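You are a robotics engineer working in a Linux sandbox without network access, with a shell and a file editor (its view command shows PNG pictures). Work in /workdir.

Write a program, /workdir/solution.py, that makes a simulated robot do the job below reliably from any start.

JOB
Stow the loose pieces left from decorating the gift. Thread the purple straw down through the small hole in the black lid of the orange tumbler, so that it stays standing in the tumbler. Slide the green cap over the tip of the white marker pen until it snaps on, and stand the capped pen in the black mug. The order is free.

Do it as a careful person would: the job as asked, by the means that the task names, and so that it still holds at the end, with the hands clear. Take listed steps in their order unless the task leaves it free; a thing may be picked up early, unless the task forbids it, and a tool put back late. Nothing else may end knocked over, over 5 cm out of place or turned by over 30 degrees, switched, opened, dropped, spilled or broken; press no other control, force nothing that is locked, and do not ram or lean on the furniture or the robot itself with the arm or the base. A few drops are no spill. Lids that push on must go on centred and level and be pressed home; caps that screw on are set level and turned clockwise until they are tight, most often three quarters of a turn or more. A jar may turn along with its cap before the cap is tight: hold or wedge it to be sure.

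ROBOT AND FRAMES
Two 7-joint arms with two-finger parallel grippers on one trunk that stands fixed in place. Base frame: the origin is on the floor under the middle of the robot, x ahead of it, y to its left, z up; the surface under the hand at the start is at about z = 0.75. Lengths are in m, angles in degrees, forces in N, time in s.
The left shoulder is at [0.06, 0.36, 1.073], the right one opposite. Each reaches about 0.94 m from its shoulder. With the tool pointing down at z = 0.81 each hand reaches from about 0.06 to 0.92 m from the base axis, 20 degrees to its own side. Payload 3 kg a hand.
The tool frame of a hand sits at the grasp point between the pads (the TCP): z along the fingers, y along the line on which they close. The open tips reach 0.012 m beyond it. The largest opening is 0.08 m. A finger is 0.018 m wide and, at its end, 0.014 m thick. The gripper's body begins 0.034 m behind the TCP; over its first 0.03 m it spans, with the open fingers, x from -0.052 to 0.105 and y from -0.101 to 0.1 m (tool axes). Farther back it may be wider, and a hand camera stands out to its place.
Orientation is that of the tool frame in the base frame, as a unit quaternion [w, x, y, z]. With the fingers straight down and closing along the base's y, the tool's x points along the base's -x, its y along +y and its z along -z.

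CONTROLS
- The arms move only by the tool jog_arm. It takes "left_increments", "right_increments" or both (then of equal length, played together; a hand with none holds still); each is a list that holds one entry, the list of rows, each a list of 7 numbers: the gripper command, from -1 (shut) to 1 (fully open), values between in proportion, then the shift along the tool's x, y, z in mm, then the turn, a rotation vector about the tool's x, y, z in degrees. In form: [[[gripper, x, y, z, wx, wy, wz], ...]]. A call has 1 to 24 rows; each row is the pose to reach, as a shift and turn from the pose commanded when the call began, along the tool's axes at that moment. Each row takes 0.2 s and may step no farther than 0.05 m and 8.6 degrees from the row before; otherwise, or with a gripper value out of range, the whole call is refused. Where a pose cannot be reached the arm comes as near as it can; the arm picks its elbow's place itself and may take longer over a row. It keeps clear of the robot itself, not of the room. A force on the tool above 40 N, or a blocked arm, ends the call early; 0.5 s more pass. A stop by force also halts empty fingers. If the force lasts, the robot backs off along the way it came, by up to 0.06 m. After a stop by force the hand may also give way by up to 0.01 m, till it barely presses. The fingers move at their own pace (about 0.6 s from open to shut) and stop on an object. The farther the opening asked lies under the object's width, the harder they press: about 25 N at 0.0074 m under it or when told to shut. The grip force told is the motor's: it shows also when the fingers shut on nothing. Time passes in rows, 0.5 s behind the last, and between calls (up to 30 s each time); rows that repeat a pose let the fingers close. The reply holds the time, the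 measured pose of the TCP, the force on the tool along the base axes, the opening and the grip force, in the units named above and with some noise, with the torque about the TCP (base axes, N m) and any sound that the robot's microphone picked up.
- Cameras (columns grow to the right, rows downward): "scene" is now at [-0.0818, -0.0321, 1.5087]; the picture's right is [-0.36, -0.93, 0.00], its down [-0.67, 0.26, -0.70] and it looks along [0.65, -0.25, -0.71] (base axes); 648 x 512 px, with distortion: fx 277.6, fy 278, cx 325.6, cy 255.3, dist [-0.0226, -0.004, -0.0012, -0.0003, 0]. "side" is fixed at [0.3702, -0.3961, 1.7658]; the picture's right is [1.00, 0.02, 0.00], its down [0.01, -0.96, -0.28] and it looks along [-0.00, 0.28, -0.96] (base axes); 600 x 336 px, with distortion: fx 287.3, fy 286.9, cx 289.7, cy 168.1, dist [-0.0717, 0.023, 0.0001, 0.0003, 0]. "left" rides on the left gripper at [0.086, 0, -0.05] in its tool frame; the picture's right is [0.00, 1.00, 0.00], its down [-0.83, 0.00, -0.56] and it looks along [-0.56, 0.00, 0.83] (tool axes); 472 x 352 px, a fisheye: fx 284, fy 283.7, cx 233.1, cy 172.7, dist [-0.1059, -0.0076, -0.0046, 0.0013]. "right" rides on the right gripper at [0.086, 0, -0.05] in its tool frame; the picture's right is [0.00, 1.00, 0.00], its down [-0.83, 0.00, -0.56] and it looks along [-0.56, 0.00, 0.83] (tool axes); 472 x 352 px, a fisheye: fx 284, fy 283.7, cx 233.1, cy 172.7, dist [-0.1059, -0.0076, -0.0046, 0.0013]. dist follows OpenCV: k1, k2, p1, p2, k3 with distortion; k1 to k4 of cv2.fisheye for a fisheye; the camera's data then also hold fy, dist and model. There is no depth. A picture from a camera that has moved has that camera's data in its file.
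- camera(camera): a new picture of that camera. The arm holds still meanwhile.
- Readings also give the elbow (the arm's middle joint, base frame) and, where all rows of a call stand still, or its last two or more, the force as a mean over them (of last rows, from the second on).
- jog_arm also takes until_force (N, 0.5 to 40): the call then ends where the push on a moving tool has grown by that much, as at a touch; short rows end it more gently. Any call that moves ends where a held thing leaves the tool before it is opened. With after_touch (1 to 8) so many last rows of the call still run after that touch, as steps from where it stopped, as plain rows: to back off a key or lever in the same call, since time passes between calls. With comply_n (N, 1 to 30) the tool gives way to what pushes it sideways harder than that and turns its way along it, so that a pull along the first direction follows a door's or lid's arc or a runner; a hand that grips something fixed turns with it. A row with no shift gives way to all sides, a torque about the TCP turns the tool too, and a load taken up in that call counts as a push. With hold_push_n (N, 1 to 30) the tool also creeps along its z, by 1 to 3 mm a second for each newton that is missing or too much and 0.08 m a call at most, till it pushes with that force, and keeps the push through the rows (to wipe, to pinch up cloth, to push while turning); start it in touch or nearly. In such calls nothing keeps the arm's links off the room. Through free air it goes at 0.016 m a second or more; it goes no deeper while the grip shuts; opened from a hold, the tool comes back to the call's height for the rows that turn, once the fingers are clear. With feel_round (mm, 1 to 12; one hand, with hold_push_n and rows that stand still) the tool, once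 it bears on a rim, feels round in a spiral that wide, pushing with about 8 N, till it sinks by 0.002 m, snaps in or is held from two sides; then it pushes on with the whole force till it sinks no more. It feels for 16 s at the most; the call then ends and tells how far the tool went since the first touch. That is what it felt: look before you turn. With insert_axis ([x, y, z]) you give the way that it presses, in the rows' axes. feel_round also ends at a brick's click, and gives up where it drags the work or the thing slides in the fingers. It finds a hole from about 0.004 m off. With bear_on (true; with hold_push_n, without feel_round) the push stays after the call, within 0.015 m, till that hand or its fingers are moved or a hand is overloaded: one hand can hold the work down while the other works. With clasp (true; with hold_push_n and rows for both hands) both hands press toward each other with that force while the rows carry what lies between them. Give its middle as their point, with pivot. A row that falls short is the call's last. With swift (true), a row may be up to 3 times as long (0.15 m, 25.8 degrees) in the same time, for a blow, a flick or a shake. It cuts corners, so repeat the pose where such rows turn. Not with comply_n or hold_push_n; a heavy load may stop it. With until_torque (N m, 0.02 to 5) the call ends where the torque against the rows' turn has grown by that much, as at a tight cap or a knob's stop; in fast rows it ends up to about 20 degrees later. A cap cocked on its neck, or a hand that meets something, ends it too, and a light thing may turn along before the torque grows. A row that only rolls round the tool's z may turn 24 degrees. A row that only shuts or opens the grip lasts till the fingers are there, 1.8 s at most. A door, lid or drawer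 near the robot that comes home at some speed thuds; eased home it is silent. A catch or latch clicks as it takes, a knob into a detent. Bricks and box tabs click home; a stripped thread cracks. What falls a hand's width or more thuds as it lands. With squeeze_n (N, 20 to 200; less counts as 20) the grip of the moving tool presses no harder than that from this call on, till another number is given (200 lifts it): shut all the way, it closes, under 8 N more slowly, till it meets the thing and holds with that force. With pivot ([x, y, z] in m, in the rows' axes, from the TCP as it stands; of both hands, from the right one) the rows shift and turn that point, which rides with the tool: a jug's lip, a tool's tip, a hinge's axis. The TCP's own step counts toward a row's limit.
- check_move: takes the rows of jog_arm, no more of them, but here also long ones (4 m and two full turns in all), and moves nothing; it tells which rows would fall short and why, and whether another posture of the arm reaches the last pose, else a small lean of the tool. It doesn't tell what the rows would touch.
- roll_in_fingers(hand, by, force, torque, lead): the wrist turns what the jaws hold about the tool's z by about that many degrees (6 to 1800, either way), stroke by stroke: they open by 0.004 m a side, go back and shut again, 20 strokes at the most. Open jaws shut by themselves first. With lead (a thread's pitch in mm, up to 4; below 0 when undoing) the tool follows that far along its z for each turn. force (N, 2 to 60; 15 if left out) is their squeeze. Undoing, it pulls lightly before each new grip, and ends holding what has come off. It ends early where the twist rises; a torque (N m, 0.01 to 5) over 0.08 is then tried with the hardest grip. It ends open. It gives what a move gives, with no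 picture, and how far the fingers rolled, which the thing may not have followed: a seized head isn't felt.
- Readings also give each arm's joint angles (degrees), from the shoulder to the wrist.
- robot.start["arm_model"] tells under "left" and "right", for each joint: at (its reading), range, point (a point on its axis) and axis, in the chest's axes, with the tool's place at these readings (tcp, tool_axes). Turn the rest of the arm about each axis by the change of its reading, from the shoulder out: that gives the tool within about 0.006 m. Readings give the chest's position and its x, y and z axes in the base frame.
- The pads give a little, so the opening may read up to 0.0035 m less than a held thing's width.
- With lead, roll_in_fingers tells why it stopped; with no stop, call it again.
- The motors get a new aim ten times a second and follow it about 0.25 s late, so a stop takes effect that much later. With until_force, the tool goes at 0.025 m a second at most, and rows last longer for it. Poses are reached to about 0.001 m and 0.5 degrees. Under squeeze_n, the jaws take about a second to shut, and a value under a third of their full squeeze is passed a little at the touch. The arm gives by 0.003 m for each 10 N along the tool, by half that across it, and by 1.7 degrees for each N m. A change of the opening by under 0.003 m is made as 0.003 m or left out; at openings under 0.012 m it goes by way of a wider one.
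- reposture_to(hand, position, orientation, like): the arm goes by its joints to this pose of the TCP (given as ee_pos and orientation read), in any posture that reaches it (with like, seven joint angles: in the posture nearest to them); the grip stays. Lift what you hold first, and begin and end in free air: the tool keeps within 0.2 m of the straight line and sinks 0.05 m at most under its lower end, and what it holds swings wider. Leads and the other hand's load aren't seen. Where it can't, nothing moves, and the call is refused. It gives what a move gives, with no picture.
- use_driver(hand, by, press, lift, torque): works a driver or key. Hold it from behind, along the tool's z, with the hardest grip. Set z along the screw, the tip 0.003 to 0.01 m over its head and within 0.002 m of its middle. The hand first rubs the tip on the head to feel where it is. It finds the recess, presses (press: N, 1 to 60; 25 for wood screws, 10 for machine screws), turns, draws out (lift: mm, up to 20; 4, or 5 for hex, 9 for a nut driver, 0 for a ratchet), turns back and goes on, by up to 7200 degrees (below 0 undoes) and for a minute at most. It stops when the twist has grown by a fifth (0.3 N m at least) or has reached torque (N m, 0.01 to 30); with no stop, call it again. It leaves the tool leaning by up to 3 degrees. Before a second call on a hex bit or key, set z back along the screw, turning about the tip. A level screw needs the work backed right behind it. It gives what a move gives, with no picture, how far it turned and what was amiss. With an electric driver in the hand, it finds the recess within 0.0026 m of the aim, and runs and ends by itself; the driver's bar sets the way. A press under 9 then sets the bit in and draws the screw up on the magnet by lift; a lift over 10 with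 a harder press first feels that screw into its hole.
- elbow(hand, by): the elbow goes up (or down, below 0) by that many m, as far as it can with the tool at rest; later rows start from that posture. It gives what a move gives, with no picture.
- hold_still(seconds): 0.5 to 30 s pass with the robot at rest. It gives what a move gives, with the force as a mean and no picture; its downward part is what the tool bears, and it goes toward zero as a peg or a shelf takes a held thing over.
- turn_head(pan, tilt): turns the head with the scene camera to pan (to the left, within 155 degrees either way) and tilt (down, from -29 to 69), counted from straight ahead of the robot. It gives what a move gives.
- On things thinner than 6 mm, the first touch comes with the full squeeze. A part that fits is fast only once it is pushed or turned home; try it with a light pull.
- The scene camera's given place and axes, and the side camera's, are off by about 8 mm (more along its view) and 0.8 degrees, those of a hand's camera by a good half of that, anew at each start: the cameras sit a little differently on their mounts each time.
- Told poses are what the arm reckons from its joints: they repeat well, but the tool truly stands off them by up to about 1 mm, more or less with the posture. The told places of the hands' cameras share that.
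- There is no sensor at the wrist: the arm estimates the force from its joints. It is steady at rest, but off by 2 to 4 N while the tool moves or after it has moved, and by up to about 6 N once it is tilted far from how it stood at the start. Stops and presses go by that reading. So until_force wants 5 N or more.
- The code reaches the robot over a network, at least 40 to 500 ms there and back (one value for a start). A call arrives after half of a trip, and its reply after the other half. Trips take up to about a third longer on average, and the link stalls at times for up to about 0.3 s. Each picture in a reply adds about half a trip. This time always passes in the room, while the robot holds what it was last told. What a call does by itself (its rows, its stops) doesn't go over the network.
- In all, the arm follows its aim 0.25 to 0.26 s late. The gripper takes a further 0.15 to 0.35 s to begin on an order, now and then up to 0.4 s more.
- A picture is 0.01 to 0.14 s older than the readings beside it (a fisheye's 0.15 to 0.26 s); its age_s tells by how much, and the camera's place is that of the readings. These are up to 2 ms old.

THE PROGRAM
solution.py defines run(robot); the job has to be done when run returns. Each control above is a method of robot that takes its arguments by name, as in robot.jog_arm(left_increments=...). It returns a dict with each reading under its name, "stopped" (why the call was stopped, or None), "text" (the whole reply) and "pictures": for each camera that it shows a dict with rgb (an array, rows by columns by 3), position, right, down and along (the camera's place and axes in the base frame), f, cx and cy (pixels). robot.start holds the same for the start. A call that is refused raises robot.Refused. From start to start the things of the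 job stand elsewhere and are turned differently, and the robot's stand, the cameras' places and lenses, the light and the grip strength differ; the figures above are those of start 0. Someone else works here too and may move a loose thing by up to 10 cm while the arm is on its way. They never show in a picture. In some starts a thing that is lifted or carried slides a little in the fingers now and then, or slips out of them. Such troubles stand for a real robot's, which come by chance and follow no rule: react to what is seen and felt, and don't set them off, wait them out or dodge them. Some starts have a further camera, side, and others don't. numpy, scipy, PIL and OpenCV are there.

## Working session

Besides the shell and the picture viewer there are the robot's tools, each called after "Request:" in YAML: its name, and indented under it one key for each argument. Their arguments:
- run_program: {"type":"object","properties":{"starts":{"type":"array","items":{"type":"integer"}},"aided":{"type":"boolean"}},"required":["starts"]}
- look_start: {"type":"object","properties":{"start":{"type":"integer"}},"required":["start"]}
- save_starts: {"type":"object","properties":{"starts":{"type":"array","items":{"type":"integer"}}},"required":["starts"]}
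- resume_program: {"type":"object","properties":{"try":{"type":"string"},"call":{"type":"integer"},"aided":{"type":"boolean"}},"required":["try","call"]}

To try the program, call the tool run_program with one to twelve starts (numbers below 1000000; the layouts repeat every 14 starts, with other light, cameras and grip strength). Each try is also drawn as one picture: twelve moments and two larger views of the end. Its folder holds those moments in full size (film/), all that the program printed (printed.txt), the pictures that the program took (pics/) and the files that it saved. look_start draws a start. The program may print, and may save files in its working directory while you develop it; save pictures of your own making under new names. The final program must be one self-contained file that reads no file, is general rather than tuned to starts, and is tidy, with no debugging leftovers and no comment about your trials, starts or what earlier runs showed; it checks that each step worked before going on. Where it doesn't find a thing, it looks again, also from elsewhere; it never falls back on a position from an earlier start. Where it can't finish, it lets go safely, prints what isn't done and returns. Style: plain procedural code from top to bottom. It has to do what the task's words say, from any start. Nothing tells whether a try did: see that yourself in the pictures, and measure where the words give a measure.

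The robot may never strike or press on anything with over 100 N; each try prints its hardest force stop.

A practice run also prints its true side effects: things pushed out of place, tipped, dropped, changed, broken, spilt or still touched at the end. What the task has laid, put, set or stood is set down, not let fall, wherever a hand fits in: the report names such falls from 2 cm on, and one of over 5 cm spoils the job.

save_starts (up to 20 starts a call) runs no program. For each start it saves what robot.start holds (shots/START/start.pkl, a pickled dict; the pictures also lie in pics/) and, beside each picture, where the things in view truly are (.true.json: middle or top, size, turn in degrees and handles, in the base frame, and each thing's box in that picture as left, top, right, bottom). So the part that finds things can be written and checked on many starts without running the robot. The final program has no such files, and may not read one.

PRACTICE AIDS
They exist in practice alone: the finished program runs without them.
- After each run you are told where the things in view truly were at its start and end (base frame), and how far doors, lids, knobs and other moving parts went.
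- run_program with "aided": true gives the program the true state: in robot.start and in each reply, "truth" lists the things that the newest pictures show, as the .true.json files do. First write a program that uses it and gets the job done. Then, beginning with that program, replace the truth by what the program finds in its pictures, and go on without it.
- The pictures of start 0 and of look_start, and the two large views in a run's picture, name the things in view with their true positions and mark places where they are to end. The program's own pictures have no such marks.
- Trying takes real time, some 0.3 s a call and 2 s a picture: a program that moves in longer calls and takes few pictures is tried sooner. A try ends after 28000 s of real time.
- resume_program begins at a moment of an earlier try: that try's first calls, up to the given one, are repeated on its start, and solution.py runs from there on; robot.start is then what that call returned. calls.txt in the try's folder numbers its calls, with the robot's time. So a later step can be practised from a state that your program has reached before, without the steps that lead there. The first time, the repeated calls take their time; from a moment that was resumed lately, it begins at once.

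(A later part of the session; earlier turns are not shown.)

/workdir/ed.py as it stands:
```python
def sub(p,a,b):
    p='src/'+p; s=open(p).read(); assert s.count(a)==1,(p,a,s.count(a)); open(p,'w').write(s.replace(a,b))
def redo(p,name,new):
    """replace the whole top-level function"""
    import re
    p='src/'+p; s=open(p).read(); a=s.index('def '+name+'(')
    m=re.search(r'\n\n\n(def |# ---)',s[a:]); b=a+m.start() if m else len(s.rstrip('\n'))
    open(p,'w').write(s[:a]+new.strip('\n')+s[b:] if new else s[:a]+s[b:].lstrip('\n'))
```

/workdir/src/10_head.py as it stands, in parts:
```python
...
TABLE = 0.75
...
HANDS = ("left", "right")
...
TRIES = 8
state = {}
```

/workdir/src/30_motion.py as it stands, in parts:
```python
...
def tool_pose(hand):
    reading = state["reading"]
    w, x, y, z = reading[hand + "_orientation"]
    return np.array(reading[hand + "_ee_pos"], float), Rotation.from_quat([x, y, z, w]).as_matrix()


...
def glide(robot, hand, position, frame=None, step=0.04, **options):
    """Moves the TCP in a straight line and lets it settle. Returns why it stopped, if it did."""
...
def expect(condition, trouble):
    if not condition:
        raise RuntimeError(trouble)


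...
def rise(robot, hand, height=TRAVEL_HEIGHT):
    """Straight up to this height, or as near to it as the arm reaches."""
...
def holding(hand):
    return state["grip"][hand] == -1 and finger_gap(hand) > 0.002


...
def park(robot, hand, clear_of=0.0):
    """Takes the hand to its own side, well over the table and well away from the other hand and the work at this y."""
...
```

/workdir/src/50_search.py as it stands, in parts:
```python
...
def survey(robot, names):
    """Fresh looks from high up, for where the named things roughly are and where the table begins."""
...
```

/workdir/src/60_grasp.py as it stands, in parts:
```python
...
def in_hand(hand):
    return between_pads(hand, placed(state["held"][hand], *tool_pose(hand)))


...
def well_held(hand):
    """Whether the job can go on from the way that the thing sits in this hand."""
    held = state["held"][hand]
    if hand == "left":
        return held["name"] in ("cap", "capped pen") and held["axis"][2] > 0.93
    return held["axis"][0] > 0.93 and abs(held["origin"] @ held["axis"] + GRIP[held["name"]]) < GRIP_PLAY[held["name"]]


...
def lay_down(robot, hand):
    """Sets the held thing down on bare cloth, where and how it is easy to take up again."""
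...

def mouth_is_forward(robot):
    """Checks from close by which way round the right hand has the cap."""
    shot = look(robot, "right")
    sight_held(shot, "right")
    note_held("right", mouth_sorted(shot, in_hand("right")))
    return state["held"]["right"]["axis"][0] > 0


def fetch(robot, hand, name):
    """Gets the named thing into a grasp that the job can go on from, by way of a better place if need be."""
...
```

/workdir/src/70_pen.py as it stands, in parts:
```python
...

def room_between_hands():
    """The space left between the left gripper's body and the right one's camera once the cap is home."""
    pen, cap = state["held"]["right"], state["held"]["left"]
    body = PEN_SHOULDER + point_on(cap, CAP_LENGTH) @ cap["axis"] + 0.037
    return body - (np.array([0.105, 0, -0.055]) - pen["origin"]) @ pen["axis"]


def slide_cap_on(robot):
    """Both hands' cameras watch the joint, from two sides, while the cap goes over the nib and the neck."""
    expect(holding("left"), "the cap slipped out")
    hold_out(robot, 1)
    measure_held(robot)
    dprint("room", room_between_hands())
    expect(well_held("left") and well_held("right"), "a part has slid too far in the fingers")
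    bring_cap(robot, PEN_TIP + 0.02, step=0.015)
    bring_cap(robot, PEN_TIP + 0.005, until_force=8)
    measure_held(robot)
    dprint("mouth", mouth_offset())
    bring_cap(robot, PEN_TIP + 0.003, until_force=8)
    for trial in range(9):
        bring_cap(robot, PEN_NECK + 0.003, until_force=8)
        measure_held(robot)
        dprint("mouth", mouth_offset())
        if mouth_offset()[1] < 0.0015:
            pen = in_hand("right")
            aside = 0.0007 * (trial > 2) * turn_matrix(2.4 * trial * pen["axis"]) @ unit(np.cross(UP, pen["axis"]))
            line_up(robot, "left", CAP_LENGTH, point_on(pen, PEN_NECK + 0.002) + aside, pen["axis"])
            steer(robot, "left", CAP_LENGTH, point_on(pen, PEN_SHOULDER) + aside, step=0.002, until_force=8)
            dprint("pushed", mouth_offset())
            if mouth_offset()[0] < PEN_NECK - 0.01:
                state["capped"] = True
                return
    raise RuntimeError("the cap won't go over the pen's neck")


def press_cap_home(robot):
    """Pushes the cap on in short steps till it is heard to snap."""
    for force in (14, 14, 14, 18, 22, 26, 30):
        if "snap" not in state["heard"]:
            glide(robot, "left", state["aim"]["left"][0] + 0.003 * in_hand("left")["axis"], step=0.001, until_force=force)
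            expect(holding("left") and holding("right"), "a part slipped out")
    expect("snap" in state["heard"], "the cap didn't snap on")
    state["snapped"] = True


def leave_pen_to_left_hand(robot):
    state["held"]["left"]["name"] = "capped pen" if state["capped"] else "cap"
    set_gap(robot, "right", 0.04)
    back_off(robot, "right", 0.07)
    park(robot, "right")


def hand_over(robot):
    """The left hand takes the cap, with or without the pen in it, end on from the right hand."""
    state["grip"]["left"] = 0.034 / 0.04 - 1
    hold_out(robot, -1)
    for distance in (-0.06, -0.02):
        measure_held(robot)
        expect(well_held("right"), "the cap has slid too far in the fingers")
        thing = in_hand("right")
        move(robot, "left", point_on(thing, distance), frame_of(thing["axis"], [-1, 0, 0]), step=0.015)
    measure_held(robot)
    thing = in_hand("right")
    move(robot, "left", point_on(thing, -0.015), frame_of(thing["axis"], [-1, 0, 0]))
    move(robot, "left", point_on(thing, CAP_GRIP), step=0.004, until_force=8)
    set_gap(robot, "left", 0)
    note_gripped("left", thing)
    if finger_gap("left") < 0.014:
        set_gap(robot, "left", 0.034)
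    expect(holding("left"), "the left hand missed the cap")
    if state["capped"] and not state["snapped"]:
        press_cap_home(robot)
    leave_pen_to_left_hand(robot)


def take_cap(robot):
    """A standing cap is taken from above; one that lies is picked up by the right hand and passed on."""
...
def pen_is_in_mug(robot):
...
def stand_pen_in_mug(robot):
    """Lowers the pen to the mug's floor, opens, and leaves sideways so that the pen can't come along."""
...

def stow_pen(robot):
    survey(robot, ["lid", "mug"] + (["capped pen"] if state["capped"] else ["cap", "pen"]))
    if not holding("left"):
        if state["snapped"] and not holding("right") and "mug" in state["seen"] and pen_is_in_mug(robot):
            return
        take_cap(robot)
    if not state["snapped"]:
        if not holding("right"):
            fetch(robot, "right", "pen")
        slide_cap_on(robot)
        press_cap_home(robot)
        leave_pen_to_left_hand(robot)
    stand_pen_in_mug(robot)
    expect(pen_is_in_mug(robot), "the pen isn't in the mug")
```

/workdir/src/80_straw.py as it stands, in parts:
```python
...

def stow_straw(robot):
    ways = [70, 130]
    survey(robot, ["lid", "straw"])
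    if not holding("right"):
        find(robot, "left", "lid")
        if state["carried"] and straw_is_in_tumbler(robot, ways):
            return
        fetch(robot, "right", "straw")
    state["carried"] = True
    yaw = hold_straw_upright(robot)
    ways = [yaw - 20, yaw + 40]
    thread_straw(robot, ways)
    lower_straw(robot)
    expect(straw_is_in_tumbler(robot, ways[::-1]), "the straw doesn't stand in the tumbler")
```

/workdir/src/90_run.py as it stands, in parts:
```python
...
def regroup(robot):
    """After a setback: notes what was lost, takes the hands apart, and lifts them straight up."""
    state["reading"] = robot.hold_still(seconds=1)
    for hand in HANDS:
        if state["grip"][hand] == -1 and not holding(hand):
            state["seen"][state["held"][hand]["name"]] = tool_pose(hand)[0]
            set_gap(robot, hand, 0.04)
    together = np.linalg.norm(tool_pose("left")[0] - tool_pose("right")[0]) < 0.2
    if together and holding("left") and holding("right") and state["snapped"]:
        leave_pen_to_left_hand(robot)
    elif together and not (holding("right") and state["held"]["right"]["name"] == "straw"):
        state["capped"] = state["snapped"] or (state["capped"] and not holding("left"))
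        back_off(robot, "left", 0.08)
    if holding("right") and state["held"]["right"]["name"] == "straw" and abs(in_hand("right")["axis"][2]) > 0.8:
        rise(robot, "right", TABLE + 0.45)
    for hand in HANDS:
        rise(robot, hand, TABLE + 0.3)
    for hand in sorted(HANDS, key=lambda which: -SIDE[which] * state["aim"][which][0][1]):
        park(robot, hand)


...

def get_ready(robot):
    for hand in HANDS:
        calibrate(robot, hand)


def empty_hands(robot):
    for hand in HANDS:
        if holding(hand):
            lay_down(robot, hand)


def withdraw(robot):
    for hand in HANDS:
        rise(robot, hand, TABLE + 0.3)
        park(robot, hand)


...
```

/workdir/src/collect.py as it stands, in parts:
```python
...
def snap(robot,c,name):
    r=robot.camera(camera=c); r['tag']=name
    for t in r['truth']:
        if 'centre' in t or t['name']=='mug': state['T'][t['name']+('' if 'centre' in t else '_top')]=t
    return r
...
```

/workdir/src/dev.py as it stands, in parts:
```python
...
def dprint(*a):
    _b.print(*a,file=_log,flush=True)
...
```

```bash
cd /workdir && cat src/40_vision.py src/50_search.py; cat src/dev.py src/s_drop.py src/s_case.py; cat build.sh ed.py lg.sh lv.sh
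```

```text
# ------------------------------------------------------------------ vision

def ramp(value, low, high):
    return np.clip((value - low) / (high - low), 0, 1)


def colour_maps(rgb):
    """For each colour, how much every pixel looks like it, from 0 to 1."""
    red, green, blue = np.moveaxis(cv2.GaussianBlur(rgb, (0, 0), 0.7), 2, 0)
    bright = np.maximum(np.maximum(red, green), blue)
    least = np.minimum(np.minimum(red, green), blue)
    scale = bright + 15
    hue = green / (red + 1)
    yellow = ramp((np.minimum(red, green) - blue) / scale, 0.25, 0.45) * ramp(hue, 0.58, 0.7) * ramp(hue, 1.2, 1.05)
    lit = green > 0.5 * np.average(green, weights=yellow + 1e-6)
    return {"bare": np.maximum(yellow * ramp(bright, 40, 70), ramp(least, 215, 240)),
            "clear": cv2.dilate(cv2.erode(np.float32(lit & (yellow > 0.5)), np.ones((11, 11))), np.ones((9, 9))),
            "finger": 1 - yellow,
            "green": ramp((green - red) / scale, 0.0, 0.25) * ramp((green - blue) / scale, 0.03, 0.2),
            "purple": ramp((np.minimum(red, blue) - green) / (scale + 25), -0.02, 0.16),
            "orange": ramp((red - blue) / scale, 0.5, 0.7) * ramp(hue, 0.68, 0.56) * ramp(bright, 60, 100),
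            "white": ramp((bright - least) / scale, 0.6, 0.35) * ramp(bright, 45, 80) * ramp(hue, 1.25, 1.1),
            "black": ramp(bright, 130, 70) * ramp(bright - least, 75, 45)}


def shot_of(picture):
    rgb = picture["rgb"].astype(np.float32)
    return {"place": np.array(picture["position"], float),
            "axes": np.column_stack([picture["right"], picture["down"], picture["along"]]),
            "focal": np.array([picture["f"], picture["fy"]]), "centre": np.array([picture["cx"], picture["cy"]]),
            "bend": np.r_[picture["dist"][::-1], 1.0], "rgb": rgb, **colour_maps(rgb)}


def project(shot, points):
    """Column and row of each point in the fisheye picture; far outside it for what the lens can't see."""
    local = (points - shot["place"]) @ shot["axes"]
    radius = np.hypot(local[..., 0], local[..., 1]) + 1e-12
    angle = np.arctan2(radius, local[..., 2])
    pixels = local[..., :2] * (angle * np.polyval(shot["bend"], angle ** 2) / radius)[..., None]
    return np.where((angle < 1.0)[..., None], pixels * shot["focal"] + shot["centre"], -100.0)


def sample(image, pixels):
    return map_coordinates(image, [pixels[..., 1], pixels[..., 0]], order=1)


def colour_at(shot, colour, points):
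    return sample(shot[colour], project(shot, points))


def pixel_size(shot, points):
    return np.linalg.norm(points - shot["place"], axis=-1, keepdims=True) / shot["focal"][0]


def likeness(shot, shape, origins, axes, on_table=False):
    """How well the picture shows the shape in each of these poses, from 0 to 1."""
    view = unit(origins + axes * (shape[0][0] + shape[-1][1]) / 2 - shot["place"])
    side = unit(np.cross(axes, view))[:, None]
    margin = 0.002 + 2 * pixel_size(shot, origins)
    scores = []
    for start, end, radius, colour in shape:
        if end - start > 0.005:
            count = int(np.clip((end - start) / 0.006, 1, 12))
            line = origins[:, None] + np.linspace(start, end, 2 * count + 1)[1::2, None] * axes[:, None]
            flanks = line + np.array([1, -1])[:, None, None, None] * side * (radius + margin[:, None])
            apart = colour_at(shot, "bare", flanks) if on_table else 1 - colour_at(shot, colour, flanks)
            scores.append(np.mean(colour_at(shot, colour, line) * (0.2 + 0.4 * apart.sum(axis=0)), axis=1))
    score = (np.mean(scores, axis=0) + np.min(scores, axis=0)) / 2
    slant = np.abs(np.sum(axes * view, axis=-1, keepdims=True))
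    for way, level, (_, _, radius, colour) in ((-1, shape[0][0], shape[0]), (1, shape[-1][1], shape[-1])):
        beyond = level + way * (radius * slant + margin) / np.sqrt(1.01 - slant ** 2)
        score = score * (1 - 0.25 * colour_at(shot, colour, origins + axes * beyond))
    return score


def outline(shot, shape, origin, axis, gripped=np.inf):
    """Points on the shape's edges as the camera sees it, with their outward directions and inner colours.

    The stretch that lies between the pads, at the distance gripped, is left out."""
    eye = shot["place"] - origin
    toward = unit(across(eye, axis))
    side = np.cross(axis, toward)
    radii = [0.0] + [piece[2] for piece in shape] + [0.0]
    points, outward, colours = [], [], []
    for index, (start, end, radius, colour) in enumerate(shape):
        near = min(radius / (eye @ toward), 0.9)
        levels = np.linspace(start, end, int(min((end - start) / 0.003, 30)) + 2)[1:-1]
        levels = levels[np.abs(levels - gripped) > 0.016]
        for sign in (1, -1):
            normal = near * toward + sign * np.sqrt(1 - near ** 2) * side
            points.append(origin + levels[:, None] * axis + radius * normal)
            outward.append(np.tile(normal, (len(levels), 1)))
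            colours += [colour] * len(levels)
        for way, level, neighbour in ((-1, start, radii[index]), (1, end, radii[index + 2])):
            step = neighbour < radius - 0.001
            if step or (colour == "green" and neighbour < radius + 0.001):
                half = np.linspace(np.arcsin(neighbour / radius) + 0.15 if step else 0.15, 1.1 + 5 * radius, int(2 + 300 * radius))
                turns = np.r_[-half, half][:, None]
                face_seen = step and way * (eye @ axis - level) > 0
                spokes = np.sin(turns) * side + np.cos(turns) * (-toward if face_seen else toward)
                rim = origin + level * axis + radius * spokes
                normal = unit(np.cross(np.cross(axis, spokes), rim - shot["place"]))
                points.append(rim)
                outward.append(normal * np.sign(normal @ (way * axis))[:, None])
                colours += [colour] * len(rim)
    return np.vstack(points), np.vstack(outward), np.array(colours)


def find_edges(shot, points, outward, colours, reach):
    """Looks up to reach pixels to either side for where each colour ends. Gives the planes of sight and weights."""
    size = pixel_size(shot, points)
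    steps = np.arange(-reach - 3, reach + 3.1, 0.5)
    pixels = project(shot, points[:, None] + (outward * size)[:, None] * steps[:, None])
    member = np.zeros(pixels.shape[:2])
    for colour in set(colours):
        member[colours == colour] = sample(shot[colour], pixels[colours == colour])
    rgb = np.stack([sample(shot["rgb"][..., channel], pixels) for channel in range(3)], axis=-1)
    height, width = shot["rgb"].shape[:2]
    inside = np.all((pixels > 0) & (pixels < [width - 1, height - 1]), axis=-1)
    ending = np.clip(member[:, :-10] - member[:, 10:], 0, 1) * inside[:, :-10] * inside[:, 10:]
    slope = np.linalg.norm(rgb[:, 7:-3] - rgb[:, 3:-7], axis=-1)
    steps = steps[5:-5]
    best = np.argmax(ending * np.sqrt(slope) / (1 + (steps / (2 * reach)) ** 2), axis=1)
    close = np.abs(steps - steps[best, None]) < 1.6
    mass = np.clip(slope * close - 0.5 * np.max(slope * close, axis=1, keepdims=True), 0, None) + 1e-9 * close
    rays = unit(points + outward * size * (mass @ steps / mass.sum(axis=1))[:, None] - shot["place"])
    planes = unit(outward - np.sum(outward * rays, axis=1, keepdims=True) * rays) / size
    return planes @ shot["axes"], ramp(ending[np.arange(len(best)), best], 0.25, 0.6)


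def fit(edges_of, spread, reaches):
    """Adjusts numbers, which are 0 give or take spread, till the edges that they imply lie on those in the pictures.

    edges_of(numbers) lists (shot, points, outward, colours). Gives the numbers and, for each entry, the share
    of its points that found their edge."""
    spread = np.asarray(spread, float)
    numbers = np.zeros(len(spread))

    def misfit(trial):
        return np.concatenate([np.sum((points - shot["place"]) @ shot["axes"] * planes, axis=1)
                               for (shot, points, _, _), (planes, _) in zip(edges_of(trial), marks)])

    for reach in reaches:
        marks = [find_edges(*edges, reach) for edges in edges_of(numbers)]
        trust = np.concatenate([weights for _, weights in marks])
        slopes = np.column_stack([(misfit(numbers + nudge) - misfit(numbers - nudge)) * 50 for nudge in np.diag(spread / 100)])
        errors, change = misfit(numbers), np.zeros(len(spread))
        for tolerance in np.geomspace(reach, max(reach / 6, 0.6), 8):
            weighted = slopes.T * trust / (1 + ((errors + slopes @ change) / tolerance) ** 2) ** 2
            change = -np.linalg.solve(weighted @ slopes + 2 * np.eye(len(spread)), weighted @ errors + 2 * numbers / spread)
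        numbers = numbers + change * spread
    agree = trust * (np.abs(misfit(numbers)) < 1.5)
    return numbers, [part.mean() for part in np.split(agree, np.cumsum([len(weights) for _, weights in marks])[:-1])]


def remounted(shot, numbers):
    """The shot with its camera shifted and turned along its own axes."""
    return {**shot, "place": shot["place"] + shot["axes"] @ numbers[:3], "axes": shot["axes"] @ turn_matrix(numbers[3:])}


def refine(shots, things, reaches=(16, 8, 4, 3)):
    """Fits things to the edges in the shots. Each thing tells its play: a pivot, axes and how far it may be off.

    The things come back in their new poses, with the share of their outline that each shot bears out."""
    def posed(numbers):
        for thing, own in zip(things, numbers.reshape(-1, 6)):
            pivot, frame, _ = thing["play"]
            turn = turn_matrix(frame @ own[3:])
            yield {**thing, "origin": pivot + frame @ own[:3] + turn @ (thing["origin"] - pivot), "axis": turn @ thing["axis"]}

    def edges_of(numbers):
        cameras = [remounted(shot, own) for shot, own in zip(shots, numbers.reshape(-1, 6)[len(things):])]
        return [(shot, *outline(shot, SHAPES[thing["name"]], thing["origin"], thing["axis"], thing.get("gripped", np.inf)))
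                for thing in posed(numbers) for shot in cameras]

    slack = [0.001] * 3 + [0.004] * 3 if len(shots) > 1 else [1e-5] * 6
    numbers, shares = fit(edges_of, np.concatenate([thing["play"][2] for thing in things] + [slack] * len(shots)), reaches)
    return [{**thing, "shares": own} for thing, own in zip(posed(numbers), np.reshape(shares, (len(things), -1)))]


def point_on(thing, distance):
    return thing["origin"] + distance * thing["axis"]


def middle_of(thing):
    shape = SHAPES[thing["name"]]
    return point_on(thing, (shape[0][0] + shape[-1][1]) / 2)


def on_table(thing):
    """The thing with the play of one that can only slide and turn on the table."""
    return {**thing, "play": (middle_of(thing), np.eye(3), [0.008, 0.008, 0.0005, 0.001, 0.001, 0.08])}


def look(robot, hand):
    return remounted(shot_of(robot.camera(camera=hand)["pictures"][hand]), state["mount"][hand])


def look_at_table(robot, hand):
    """A look that is also kept for judging where there is room."""
    state["views"].append(look(robot, hand))
    return state["views"][-1]


def finger_outline(hand):
    """Points on the front, outer and slanting edges of both fingers, as outline gives them."""
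    position, frame = tool_pose(hand)
    points, outward = [], []
    for start, end in (((0.001, 0.009), (0.014, 0.0094)), ((0.0149, 0.0075), (0.015, -0.005)),
                       ((0.0177, -0.0085), (0.0262, -0.0215))):
        y, z = np.linspace(start, end, 10).T
        for side in (1, -1):
            points.append(np.column_stack([np.full(10, 0.009), side * (finger_gap(hand) / 2 + y), z]))
            outward.append(np.tile(unit([0, side * (start[1] - end[1]), end[0] - start[0]]), (10, 1)))
    return position + np.vstack(points) @ frame.T, np.vstack(outward) @ frame.T, np.full(60, "finger")


def calibrate(robot, hand):
    """Finds how the hand's camera sits on its mount from where it sees the fingers against the cloth."""
    best = (0.0, np.zeros(6))
    for x, y in ((0.34, 0.42), (0.38, 0.32), (0.35, 0.52)):
        move(robot, hand, [x, SIDE[hand] * y, TRAVEL_HEIGHT], down_frame(180, 33))
        shot, edges = look(robot, hand), finger_outline(hand)
        numbers, (share,) = fit(lambda own: [(remounted(shot, own), *edges)], [0.005] * 3 + [0.007] * 3, (30, 15, 6, 3, 3))
        best = max(best, (share, numbers), key=lambda entry: entry[0])
        if share > 0.75:
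            break
    state["mount"][hand] = best[1]


# --------------------------------------------- finding things on the table

def level_grid(height):
    x, y = np.meshgrid(np.arange(0.15, 0.85, 0.003), np.arange(-0.95, 0.95, 0.003))
    return np.stack([x, y, np.full_like(x, height)], axis=-1)


def seeds_for(shot, height, colour, window):
    """Level grid points in patches of the colour that are small beside the window and have bare cloth near."""
    grid = level_grid(height)
    pixels = project(shot, grid)
    own, bare = sample(shot[colour], pixels), sample(shot["bare"], pixels)
    size = (int(window / 0.003),) * 2
    return grid[(own > 0.4) & (cv2.blur(own, size) < 0.45) & (cv2.blur(bare, size) > 0.15)]


def rod_guesses(shot, name):
    """Scores, origins and axes for a rod that lies on the table, and for a cap also as it stands on its mouth."""
    shape = SHAPES[name]
    start, end, radius, colour = next(piece for piece in shape if piece[3] != "white")
    middle = (start + end) / 2
    seeds = seeds_for(shot, TABLE + radius, colour, 0.06)
    origins = [seeds - middle * axis for axis in heading(np.arange(0.0, 360, 3))]
    axes = [np.tile(axis, (len(seeds), 1)) for axis in heading(np.arange(0.0, 360, 3))]
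    if name == "cap":
        origins.append(seeds_for(shot, TABLE + middle, colour, 0.06) + middle * UP)
        axes.append(np.tile(-UP, (len(origins[-1]), 1)))
    scores = [likeness(shot, shape, *poses, on_table=True) for poses in zip(origins, axes)]
    return np.concatenate(scores), np.vstack(origins), np.vstack(axes)


def ring(shot, colour, centres, radius, drop=0.0):
    """The colour at 24 places round each centre."""
    return colour_at(shot, colour, centres[:, None] + radius * heading(np.arange(0.0, 360, 15)) - drop * UP)


def mug_guesses(shot):
    """The mug's mouth is a white disc with a black wall or handle beside it."""
    centres = seeds_for(shot, MUG_RIM, "white", 0.2)
    inside = np.minimum(ring(shot, "white", centres, 0.02).mean(axis=1), ring(shot, "white", centres, 0.033).mean(axis=1))
    outside = (ring(shot, "white", centres, 0.044) * (1 - ring(shot, "black", centres, 0.044))).mean(axis=1)
    black = np.maximum(ring(shot, "black", centres, 0.055, 0.02), ring(shot, "black", centres, 0.039, 0.03))
    return inside * (1 - outside) * (0.3 + 0.7 * np.sort(black, axis=1)[:, -1]), centres, np.tile(UP, (len(centres), 1))


def lid_guesses(shot):
    """The tumbler's lid is a black disc with orange below it."""
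    centres = seeds_for(shot, LID_TOP, "black", 0.2)
    inside = np.minimum(ring(shot, "black", centres, 0.025).mean(axis=1), ring(shot, "black", centres, 0.044).mean(axis=1))
    outside = np.minimum(ring(shot, "black", centres, 0.055), ring(shot, "black", centres, 0.055, 0.014)).mean(axis=1)
    orange = ramp(ring(shot, "orange", centres, 0.03, 0.1).mean(axis=1), 0, 0.25)
    return inside * (1 - outside) * (0.6 + 0.4 * orange), centres, np.tile(UP, (len(centres), 1))


def spot(shot, name):
    """The best match for the named thing in a shot, rated from 0 to 1 by its colours and its outline."""
    scores, origins, axes = mug_guesses(shot) if name == "mug" else lid_guesses(shot) if name == "lid" else rod_guesses(shot, name)
    middles = middle_of({"name": name, "origin": origins, "axis": axes})
    best = {"name": name, "rating": 0.0}
    for _ in range(4):
        if scores.max(initial=0) <= max(best["rating"], 0.25):
            break
        index = scores.argmax()
        thing, = refine([shot], [on_table({"name": name, "origin": origins[index], "axis": axes[index]})], (8, 4, 3))
        best = max(best, {**thing, "rating": scores[index] * thing["shares"][0]}, key=lambda match: match["rating"])
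        scores = scores * ((np.linalg.norm(middles - middles[index], axis=1) > 0.03) | (axes[:, 2] != axes[index, 2]))
    return best


def hover(robot, hand, target, height=0.33):
    """Looks down on a place with one hand's camera, after the other hand has made room."""
    if holding(hand) and state["held"][hand]["name"] == "capped pen":
        height = max(height, 0.45)
    park(robot, OTHER[hand], target[1])
    rise(robot, hand)
    eye = np.array([np.clip(target[0] - 0.06, 0.3, 0.43), np.clip(target[1], -0.8, 0.8), TABLE + height])
    move(robot, hand, *viewing_pose(np.array([max(target[0], eye[0] + 0.03), target[1], TABLE]), eye))
    return look_at_table(robot, hand)


def survey(robot, names):
    """Fresh looks from high up, for where the named things roughly are and where the table begins."""
    state["views"] = []
    for y in (0.5, 0.2):
        for hand in HANDS:
            eye = np.array([0.36, y * SIDE[hand], TABLE + 0.47])
            move(robot, hand, *viewing_pose(eye + [0.14, 0, -0.47], eye))
            look_at_table(robot, hand)
    for name in names:
        match = max((spot(shot, name) for shot in state["views"]), key=lambda found: found["rating"])
        if match["rating"] > 0.3:
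            state["seen"][name] = middle_of(match)
    grid = level_grid(TABLE)
    state["edge"] = np.percentile(grid[sum(colour_at(shot, "clear", grid) for shot in state["views"]) > 0.9][:, 0], 1)


def find(robot, hand, name):
    """Looks where the thing was last seen, then all over the table, till a view from close above shows it."""
    height, aside = {"lid": (0.47, [0.05, 0.15]), "mug": (0.36, [0, 0.09])}.get(name, (0.33, [0, 0]))
    last = state["seen"].get(name, np.array([0.42, 0.25 * SIDE[hand], TABLE]))[:2]
    sweep = [np.array([x, y]) for x in (0.36, 0.6) for y in np.arange(-0.75, 0.76, 0.25)]
    for place in [last, last + [0.08, 0.1]] + sorted(sweep, key=lambda other: np.linalg.norm(other - last)):
        for _ in range(2):
            looker = hand if SIDE[hand] * place[1] > (-0.2 if not holding(OTHER[hand]) else -0.25) else OTHER[hand]
            match = spot(hover(robot, looker, place + aside, height), name)
            if match["rating"] < 0.3:
                break
            if match["rating"] > 0.5 and np.linalg.norm(middle_of(match)[:2] - place) < 0.1:
                state["seen"][name] = middle_of(match)
                return match
            place = middle_of(match)[:2]
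    raise RuntimeError(f"the {name} is nowhere to be seen")


# ---- dev only
import pickle as _pk, time as _t, builtins as _b
_log=open('log.txt','w')
def dprint(*a):
    _b.print(*a,file=_log,flush=True)
class _Proxy:
    def __init__(s,r):
        s.r=r; s.start=r.start; s.Refused=r.Refused; s.calls=[('start',{},r.start)]; s.n=0
    def __getattr__(s,name):
        f=getattr(s.r,name)
        def g(**kw):
            r=f(**kw)
            s.calls.append((name,kw,r))
            if name!='check_move': s.n+=1
            if name=='jog_arm':
                h='left' if 'left_increments' in kw else 'right'
                extra={k:str(v)[:60] for k,v in r.items() if not k.startswith(('left_','right_','chest','head','text','pictures','truth','clock','stopped in')) and 'joints allow' not in k and v is not None}
                dprint(f"  #{s.n} {r['clock']}",h[0],len(kw[h+'_increments'][0]),r[h+'_ee_pos'],'F',r[h+'_wrist_force'],'gap',r[h+'_finger_gap'],np.round(r[h+'_joint angles']).astype(int),{k:v for k,v in kw.items() if 'incr' not in k} or '',extra or '')
            elif name=='camera':
                dprint(f'  #{s.n} camera',kw['camera'],'idx',len(s.calls)-1,[(t['name'][-4:],t['centre'],t['yaw'],t['tilt']) for t in r.get('truth',[]) if t['name'] in('marker pen','marker cap','straw')] or '')
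            elif name=='check_move':
                dprint('  check',r['text'][:150])
            else: dprint(f'  #{s.n}',name,kw,r.get('right_joint angles'))
            return r
        return g
_run=run
def run(robot):
    np.set_printoptions(precision=4,suppress=True,linewidth=200)
    globals()['print']=lambda *a:(dprint(*a),_b.print(*a))
    p=_Proxy(robot)
    try: _run(p)
    finally: _pk.dump(p.calls,open('calls.pkl','wb'))


# ---- dev: let go of things at chosen moments
_plain=_run
def _let_go(robot,hand):
    dprint("*** LET GO",hand,tool_pose(hand)[0])
    set_gap(robot,hand,0.035); set_gap(robot,hand,0)
def _hook(name,hand,before,when=lambda *a:True):
    f=globals()[name]; done=[]
    def g(robot,*a,**k):
        if before and not done and when(*a): done.append(1); _let_go(robot,hand)
        r=f(robot,*a,**k)
        if not before and not done and when(*a): done.append(1); _let_go(robot,hand)
        return r
    globals()[name]=g
def _run(robot):
    for case in SCENES[int(abs(robot.start["left_ee_pos"][0])*1e4+abs(robot.start["right_ee_pos"][1])*1e4)%len(SCENES)]:
        dprint("*** CASE",case)
        if case=="cap": _hook("fetch","left",False,lambda h,n:n=="cap")
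        if case=="cap2": _hook("hold_out","left",False)
        if case=="pen": _hook("fetch","right",False,lambda h,n:n=="pen")
        if case=="pen2": _hook("hold_out","right",False)
        if case=="capped": _hook("leave_pen_to_left_hand","left",False)
        if case=="straw": _hook("fetch","right",False,lambda h,n:n=="straw")
        if case=="straw2": _hook("hold_straw_upright","right",False)
    _plain(robot)
SCENES=[["cap2"],["pen2"],["cap","straw2"],["capped","straw"]]
#!/bin/bash
cd /workdir; cat src/[1-9]*.py src/dev.py "$@" > solution.py && python3 -c "import solution"
def sub(p,a,b):
    p='src/'+p; s=open(p).read(); assert s.count(a)==1,(p,a,s.count(a)); open(p,'w').write(s.replace(a,b))
def redo(p,name,new):
    """replace the whole top-level function"""
    import re
    p='src/'+p; s=open(p).read(); a=s.index('def '+name+'(')
    m=re.search(r'\n\n\n(def |# ---)',s[a:]); b=a+m.start() if m else len(s.rstrip('\n'))
    open(p,'w').write(s[:a]+new.strip('\n')+s[b:] if new else s[:a]+s[b:].lstrip('\n'))
#!/bin/bash
# lg.sh run : notes only
grep -v '^  #\|^  check' runs/$1/log.txt | sed "s/array(//g; s/np.float64//g; s/'name': //g; s/'play.*'shares'/ sh/" | cut -c1-${2:-230}
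#!/bin/bash
# lv.sh run from to : compact full log between call numbers
awk -v a=$2 -v b=$3 '/^  #[0-9]+/{n=substr($1,2)+0} n>=a&&n<=b' runs/$1/log.txt | sed "s/array(//g; s/np.float64//g; s/'name': //g; s/'play.*'shares'/ sh/; s/stopped in row/row/; s/{'until_force': /{uf /; s/  */ /g; s/, /,/g; s/,*.stops so far.: .[^}]*N.//" | cut -c1-${4:-190}
```

```bash
cd /workdir && cat > /tmp/e5.py <<'EOF'
import sys; sys.path.insert(0,'/workdir')
from ed import *
redo('70_pen.py','room_between_hands','')
sub('70_pen.py','''    dprint("room", room_between_hands())
''','')
sub('70_pen.py','''def press_cap_home(robot):''','''def snapped():
    return "snap" in state["heard"]


def press_cap_home(robot):''')
redo('70_pen.py','press_cap_home','''
def press_cap_home(robot):
    """Pushes the cap on in short steps till it is heard to snap."""
    for force in (14, 14, 14, 18, 22, 26, 30):
        if not snapped():
            glide(robot, "left", state["aim"]["left"][0] + 0.003 * in_hand("left")["axis"], step=0.001, until_force=force)
            expect(holding("left") and holding("right"), "a part slipped out")
    expect(snapped(), "the cap didn't snap on")
''')
sub('70_pen.py','''    if state["capped"] and not state["snapped"]:
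        press_cap_home(robot)''','''    if state["capped"]:
        press_cap_home(robot)''')
redo('70_pen.py','stow_pen','''
def stow_pen(robot, afresh):
    take_stock(robot, ["lid", "mug"] + (["capped pen"] if state["capped"] else ["cap", "pen"]), afresh)
    if not holding("left"):
        if snapped() and not holding("right") and "mug" in state["seen"] and pen_is_in_mug(robot):
            return
        take_cap(robot)
    if not snapped():
        if not holding("right"):
            fetch(robot, "right", "pen")
        slide_cap_on(robot)
        press_cap_home(robot)
        leave_pen_to_left_hand(robot)
    stand_pen_in_mug(robot)
    expect(pen_is_in_mug(robot), "the pen isn't in the mug")
''')
sub('80_straw.py','''def stow_straw(robot):
    ways = [70, 130]
    survey(robot, ["lid", "straw"])''','''def stow_straw(robot, afresh):
    ways = [70, 130]
    take_stock(robot, ["lid", "straw"], afresh)''')
sub('60_grasp.py','''def mouth_is_forward(robot):''','''def take_stock(robot, names, afresh):
    """Looks over the table for the named things, and lays down what the job can't go on with, or all if afresh."""
    survey(robot, names)
    for hand in HANDS:
        if holding(hand) and (afresh or state["held"][hand]["name"] not in names or not well_held(hand)):
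            lay_down(robot, hand)


def mouth_is_forward(robot):''')
sub('90_run.py','''    if together and holding("left") and holding("right") and state["snapped"]:''','''    if together and holding("left") and state["capped"] and snapped():''')
sub('90_run.py','''state["capped"] = state["snapped"] or (state["capped"] and not holding("left"))''','''state["capped"] = state["capped"] and not holding("left")''')
redo('90_run.py','attempt','''
def attempt(step, *arguments):
    """Runs a step. Tells whether it went through, and prints why if it didn't."""
    try:
        step(*arguments)
        return True
    except Exception as trouble:
        dprint(_tb.format_exc() if not isinstance(trouble, RuntimeError) else "")
        print("Setback:", trouble)
        return False


def keep_trying(robot, step, tries):
    """Runs a step till it goes through. Every third time it starts with empty hands."""
    for trial in range(tries):
        if attempt(step, robot, trial % 3 == 0):
            return True
        if not attempt(regroup, robot):
            attempt(regroup, robot)
    return False
''')
redo('90_run.py','get_ready','')
redo('90_run.py','empty_hands','')
redo('90_run.py','withdraw','''
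def withdraw(robot, afresh):
    """Leaves both hands empty, high up and to their own sides."""
    if any(holding(hand) for hand in HANDS):
        take_stock(robot, [], afresh)
    for hand in HANDS:
        rise(robot, hand, TABLE + 0.3)
        park(robot, hand)
''')
redo('90_run.py','run','''
def run(robot):
    state.update(reading=robot.start, heard="", views=[], blocked=[], seen={}, held={}, edge=0.25, capped=False, carried=False,
                 grip={hand: 1.0 for hand in HANDS}, mount={hand: np.zeros(6) for hand in HANDS})
    state["aim"] = {hand: tool_pose(hand) for hand in HANDS}
    for hand in HANDS:
        attempt(calibrate, robot, hand)
    if not keep_trying(robot, stow_pen, TRIES):
        print("Not done: the capped pen is not in the mug")
    if not keep_trying(robot, stow_straw, TRIES):
        print("Not done: the straw is not in the tumbler")
    if not keep_trying(robot, withdraw, 3):
        print("Not done: the hands are not empty and clear")
''')
sub('dev.py','import pickle as _pk,','import traceback as _tb, pickle as _pk,')
EOF
python3 /tmp/e5.py && grep -n "snapped" src/[1-9]*.py && cat src/90_run.py
```

```text
src/70_pen.py:59:def snapped():
src/70_pen.py:66:        if not snapped():
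src/70_pen.py:69:    expect(snapped(), "the cap didn't snap on")
src/70_pen.py:170:        if snapped() and not holding("right") and "mug" in state["seen"] and pen_is_in_mug(robot):
src/70_pen.py:173:    if not snapped():
src/90_run.py:13:    if together and holding("left") and state["capped"] and snapped():


# ----------------------------------------------------------------- the job

def regroup(robot):
    """After a setback: notes what was lost, takes the hands apart, and lifts them straight up."""
    state["reading"] = robot.hold_still(seconds=1)
    for hand in HANDS:
        if state["grip"][hand] == -1 and not holding(hand):
            state["seen"][state["held"][hand]["name"]] = tool_pose(hand)[0]
            set_gap(robot, hand, 0.04)
    together = np.linalg.norm(tool_pose("left")[0] - tool_pose("right")[0]) < 0.2
    if together and holding("left") and state["capped"] and snapped():
        leave_pen_to_left_hand(robot)
    elif together and not (holding("right") and state["held"]["right"]["name"] == "straw"):
        state["capped"] = state["capped"] and not holding("left")
        back_off(robot, "left", 0.08)
    if holding("right") and state["held"]["right"]["name"] == "straw" and abs(in_hand("right")["axis"][2]) > 0.8:
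        rise(robot, "right", TABLE + 0.45)
    for hand in HANDS:
        rise(robot, hand, TABLE + 0.3)
    for hand in sorted(HANDS, key=lambda which: -SIDE[which] * state["aim"][which][0][1]):
        park(robot, hand)


def attempt(step, *arguments):
    """Runs a step. Tells whether it went through, and prints why if it didn't."""
    try:
        step(*arguments)
        return True
    except Exception as trouble:
        dprint(_tb.format_exc() if not isinstance(trouble, RuntimeError) else "")
        print("Setback:", trouble)
        return False


def keep_trying(robot, step, tries):
    """Runs a step till it goes through. Every third time it starts with empty hands."""
    for trial in range(tries):
        if attempt(step, robot, trial % 3 == 0):
            return True
        if not attempt(regroup, robot):
            attempt(regroup, robot)
    return False


def withdraw(robot, afresh):
    """Leaves both hands empty, high up and to their own sides."""
    if any(holding(hand) for hand in HANDS):
        take_stock(robot, [], afresh)
    for hand in HANDS:
        rise(robot, hand, TABLE + 0.3)
        park(robot, hand)


def run(robot):
    state.update(reading=robot.start, heard="", views=[], blocked=[], seen={}, held={}, edge=0.25, capped=False, carried=False,
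                 grip={hand: 1.0 for hand in HANDS}, mount={hand: np.zeros(6) for hand in HANDS})
    state["aim"] = {hand: tool_pose(hand) for hand in HANDS}
    for hand in HANDS:
        attempt(calibrate, robot, hand)
    if not keep_trying(robot, stow_pen, TRIES):
        print("Not done: the capped pen is not in the mug")
    if not keep_trying(robot, stow_straw, TRIES):
        print("Not done: the straw is not in the tumbler")
    if not keep_trying(robot, withdraw, 3):
        print("Not done: the hands are not empty and clear")
```

```bash
cd /workdir && ./build.sh src/s_drop.py src/s_case.py && ls runs | tail -3
```

```text
016_start3
016_start5
016_start6
```

Request:
run_program:
  starts: [10,5,1,7]
  aided: true

```text
start 10: the program ran to its end; ended at 475 s after 260 calls; force stops 0; side effects: none; picture: runs/017_start10/film.png
truly, at the start (base frame, m): straw middle [0.503, -0.404, 0.754], turned -30.0 degrees; straw hole top [0.5, -0.05, 0.754], turned -100.0 degrees; marker pen middle [0.449, 0.179, 0.758], turned 1.0 degrees; mug top [0.577, 0.178, 0.757], turned -19.0 degrees; mug middle [0.594, 0.172, 0.797], turned -19.0 degrees; tumbler lid middle [0.5, -0.05, 0.92], turned -90.0 degrees; halloween tumbler middle [0.5, -0.05, 0.836], turned -90.0 degrees; marker cap middle [0.467, 0.21, 0.773], turned -90.0 degrees; candy corn plush toy middle [0.803, 0.192, 0.894]; pouch of peanut butter cups middle [0.705, -0.225, 0.847], turned -112.0 degrees; black bath bomb box middle [0.798, 0.152, 0.804], turned -79.0 degrees; wooden gift tag middle [0.64, 0.375, 0.752], turned -82.0 degrees; navy box lid middle [0.906, 0.166, 0.862], turned -78.0 degrees; wooden gift tag middle [0.72, 0.4, 0.752], turned -140.0 degrees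; pouch of crispy chocolates middle [0.85, -0.315, 0.845], turned -102.0 degrees
truly, at the end (base frame, m): straw middle [0.501, -0.048, 0.869], turned 56.0 degrees; straw hole top [0.5, -0.05, 0.754], turned -100.0 degrees; marker pen middle [0.577, 0.178, 0.816], turned -55.0 degrees; mug top [0.577, 0.178, 0.757], turned -19.0 degrees; wooden gift tag middle [0.64, 0.375, 0.752], turned -82.0 degrees; marker cap middle [0.577, 0.178, 0.868], turned -15.0 degrees; wooden gift tag middle [0.72, 0.4, 0.752], turned -140.0 degrees; pouch of peanut butter cups middle [0.705, -0.225, 0.847], turned -112.0 degrees; mug middle [0.594, 0.172, 0.797], turned -19.0 degrees; wrapped peanut butter cup middle [0.714, -0.596, 0.762], turned 70.0 degrees; wrapped peanut butter cup middle [0.698, -0.637, 0.762], turned 110.0 degrees; tumbler lid middle [0.5, -0.05, 0.92], turned -90.0 degrees; candy bowl middle [0.73, -0.625, 0.781], turned -90.0 degrees; candy jar lid middle [0.85, -0.5, 0.862], turned -90.0 degrees; wrapped peanut butter cup middle [0.753, -0.599, 0.762], turned 30.0 degrees; wrapped peanut butter cup middle [0.733, -0.629, 0.762], turned -90.0 degrees
truly, parts that move: bath bomb box flap turns from 0 (shut) to 150 (open) degrees: 0 at the start, 0 to 0 on the way, 0 at the end
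Setback: the fingers missed the pen
Setback: the straw slipped out

start 5: the program ran to its end; ended at 404 s after 211 calls; force stops 0; side effects: none; picture: runs/017_start5/film.png
truly, at the start (base frame, m): straw middle [0.354, -0.248, 0.754], turned -107.0 degrees; straw hole top [0.45, -0.05, 0.754], turned -100.0 degrees; marker pen middle [0.399, 0.179, 0.758], turned 1.0 degrees; mug top [0.535, 0.243, 0.757], turned 70.0 degrees; mug middle [0.541, 0.26, 0.797], turned 70.0 degrees; candy corn plush toy middle [0.753, 0.192, 0.894]; pouch of peanut butter cups middle [0.655, -0.225, 0.847], turned -112.0 degrees; wooden gift tag middle [0.59, 0.375, 0.752], turned -82.0 degrees; black bath bomb box middle [0.748, 0.152, 0.804], turned -79.0 degrees; wooden gift tag middle [0.67, 0.4, 0.752], turned -140.0 degrees; navy box lid middle [0.856, 0.166, 0.862], turned -78.0 degrees; tumbler lid middle [0.45, -0.05, 0.92], turned -90.0 degrees; pouch of crispy chocolates middle [0.8, -0.315, 0.845], turned -102.0 degrees; marker cap middle [0.417, 0.21, 0.773], turned -90.0 degrees; navy gift box middle [0.856, 0.166, 0.816], turned -78.0 degrees; bath bomb box flap middle [0.773, 0.028, 0.803], turned to 0.0 degrees (shut 0.0, open 150.0)
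truly, at the end (base frame, m): straw middle [0.45, -0.051, 0.869], turned -69.0 degrees; straw hole top [0.45, -0.05, 0.754], turned -100.0 degrees; marker pen middle [0.536, 0.243, 0.816], turned -55.0 degrees; marker cap middle [0.536, 0.243, 0.868], turned -89.0 degrees; mug middle [0.541, 0.26, 0.797], turned 70.0 degrees; wooden gift tag middle [0.59, 0.375, 0.752], turned -82.0 degrees; wooden gift tag middle [0.67, 0.4, 0.752], turned -140.0 degrees; pouch of peanut butter cups middle [0.655, -0.225, 0.847], turned -112.0 degrees; wrapped peanut butter cup middle [0.664, -0.596, 0.762], turned 70.0 degrees; wrapped peanut butter cup middle [0.648, -0.637, 0.762], turned 110.0 degrees; candy bowl middle [0.68, -0.625, 0.781], turned -90.0 degrees; tumbler lid middle [0.45, -0.05, 0.92], turned -90.0 degrees; candy jar lid middle [0.8, -0.5, 0.862], turned -90.0 degrees; wrapped peanut butter cup middle [0.703, -0.599, 0.762], turned 30.0 degrees; wrapped peanut butter cup middle [0.683, -0.629, 0.762], turned -90.0 degrees; boo basket middle [0.715, 0.66, 0.846], turned -87.0 degrees
truly, parts that move: bath bomb box flap turns from 0 (shut) to 150 (open) degrees: 0 at the start, 0 to 0 on the way, 0 at the end
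Setback: the cap slipped out

start 1: the program ran to its end; ended at 347 s after 170 calls; force stops 0; side effects: none; picture: runs/017_start1/film.png
truly, at the start (base frame, m): straw middle [0.337, -0.282, 0.754], turned 67.0 degrees; straw hole top [0.45, -0.05, 0.754], turned -100.0 degrees; marker pen middle [0.399, 0.179, 0.758], turned 1.0 degrees; mug top [0.577, 0.131, 0.757], turned -148.0 degrees; tumbler lid middle [0.45, -0.05, 0.92], turned -90.0 degrees; pouch of peanut butter cups middle [0.655, -0.225, 0.847], turned -112.0 degrees; candy corn plush toy middle [0.753, 0.192, 0.894]; halloween tumbler middle [0.45, -0.05, 0.836], turned -90.0 degrees; wooden gift tag middle [0.59, 0.375, 0.752], turned -82.0 degrees; mug middle [0.562, 0.121, 0.797], turned -148.0 degrees; wooden gift tag middle [0.67, 0.4, 0.752], turned -140.0 degrees; black bath bomb box middle [0.748, 0.152, 0.804], turned -79.0 degrees; marker cap middle [0.417, 0.21, 0.773], turned -90.0 degrees; navy box lid middle [0.856, 0.166, 0.862], turned -78.0 degrees; pouch of crispy chocolates middle [0.8, -0.315, 0.845], turned -102.0 degrees; navy gift box middle [0.856, 0.166, 0.816], turned -78.0 degrees
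truly, at the end (base frame, m): straw middle [0.451, -0.05, 0.869], turned 149.0 degrees; straw hole top [0.45, -0.05, 0.754], turned -100.0 degrees; marker pen middle [0.578, 0.132, 0.816], turned -38.0 degrees; mug top [0.577, 0.131, 0.757], turned -148.0 degrees; wooden gift tag middle [0.59, 0.375, 0.752], turned -82.0 degrees; pouch of peanut butter cups middle [0.655, -0.225, 0.847], turned -112.0 degrees; wooden gift tag middle [0.67, 0.4, 0.752], turned -140.0 degrees; marker cap middle [0.578, 0.132, 0.868], turned -70.0 degrees; wrapped peanut butter cup middle [0.664, -0.596, 0.762], turned 70.0 degrees; wrapped peanut butter cup middle [0.648, -0.637, 0.762], turned 110.0 degrees; tumbler lid middle [0.45, -0.05, 0.92], turned -90.0 degrees; mug middle [0.562, 0.121, 0.797], turned -148.0 degrees; candy bowl middle [0.68, -0.625, 0.781], turned -90.0 degrees; candy jar lid middle [0.8, -0.5, 0.862], turned -90.0 degrees; wrapped peanut butter cup middle [0.702, -0.6, 0.762], turned 30.0 degrees; wrapped peanut butter cup middle [0.683, -0.629, 0.762], turned -90.0 degrees
truly, parts that move: bath bomb box flap turns from 0 (shut) to 150 (open) degrees: 0 at the start, 0 to 0 on the way, 0 at the end
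Setback: the pen slipped out

start 7: the program ran to its end; ended at 683 s after 379 calls; force stops 0; side effects: marker/cap was dropped, not set down; picture: runs/017_start7/film.png
truly, at the start (base frame, m): straw middle [0.329, -0.304, 0.754], turned 166.0 degrees; straw hole top [0.4, -0.05, 0.754], turned -100.0 degrees; marker pen middle [0.349, 0.179, 0.758], turned 1.0 degrees; mug top [0.503, 0.217, 0.757], turned 156.0 degrees; pouch of peanut butter cups middle [0.605, -0.225, 0.847], turned -112.0 degrees; candy corn plush toy middle [0.703, 0.192, 0.894]; mug middle [0.487, 0.224, 0.797], turned 156.0 degrees; tumbler lid middle [0.4, -0.05, 0.92], turned -90.0 degrees; black bath bomb box middle [0.698, 0.152, 0.804], turned -79.0 degrees; navy box lid middle [0.806, 0.166, 0.862], turned -78.0 degrees; halloween tumbler middle [0.4, -0.05, 0.836], turned -90.0 degrees; pouch of crispy chocolates middle [0.75, -0.315, 0.845], turned -102.0 degrees; wooden gift tag middle [0.54, 0.375, 0.752], turned -82.0 degrees; wooden gift tag middle [0.62, 0.4, 0.752], turned -140.0 degrees; navy gift box middle [0.806, 0.166, 0.816], turned -78.0 degrees; bath bomb box flap middle [0.723, 0.028, 0.803], turned to 0.0 degrees (shut 0.0, open 150.0)
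truly, at the end (base frame, m): straw middle [0.4, -0.05, 0.869], turned 70.0 degrees; straw hole top [0.4, -0.05, 0.754], turned -100.0 degrees; marker pen middle [0.504, 0.218, 0.816], turned 53.0 degrees; mug top [0.503, 0.217, 0.757], turned 156.0 degrees; marker cap middle [0.504, 0.218, 0.868], turned 98.0 degrees; wooden gift tag middle [0.541, 0.374, 0.752], turned -82.0 degrees; mug middle [0.487, 0.224, 0.797], turned 156.0 degrees; pouch of peanut butter cups middle [0.605, -0.225, 0.847], turned -112.0 degrees; wooden gift tag middle [0.62, 0.4, 0.752], turned -140.0 degrees; wrapped peanut butter cup middle [0.614, -0.596, 0.762], turned 70.0 degrees; wrapped peanut butter cup middle [0.598, -0.637, 0.762], turned 110.0 degrees; candy bowl middle [0.63, -0.625, 0.781], turned -90.0 degrees; candy jar lid middle [0.75, -0.5, 0.862], turned -90.0 degrees; tumbler lid middle [0.4, -0.05, 0.92], turned -90.0 degrees; wrapped peanut butter cup middle [0.652, -0.6, 0.762], turned 30.0 degrees; wrapped peanut butter cup middle [0.633, -0.629, 0.762], turned -90.0 degrees
truly, parts that move: bath bomb box flap turns from 0 (shut) to 150 (open) degrees: 0 at the start, 0 to 0 on the way, 0 at the end
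Setback: the cap slipped out
Setback: the cap can't be made out in the fingers
Setback: the right hand couldn't rise (the held thing left the tool)
Setback: the cap has slid too far in the fingers
```

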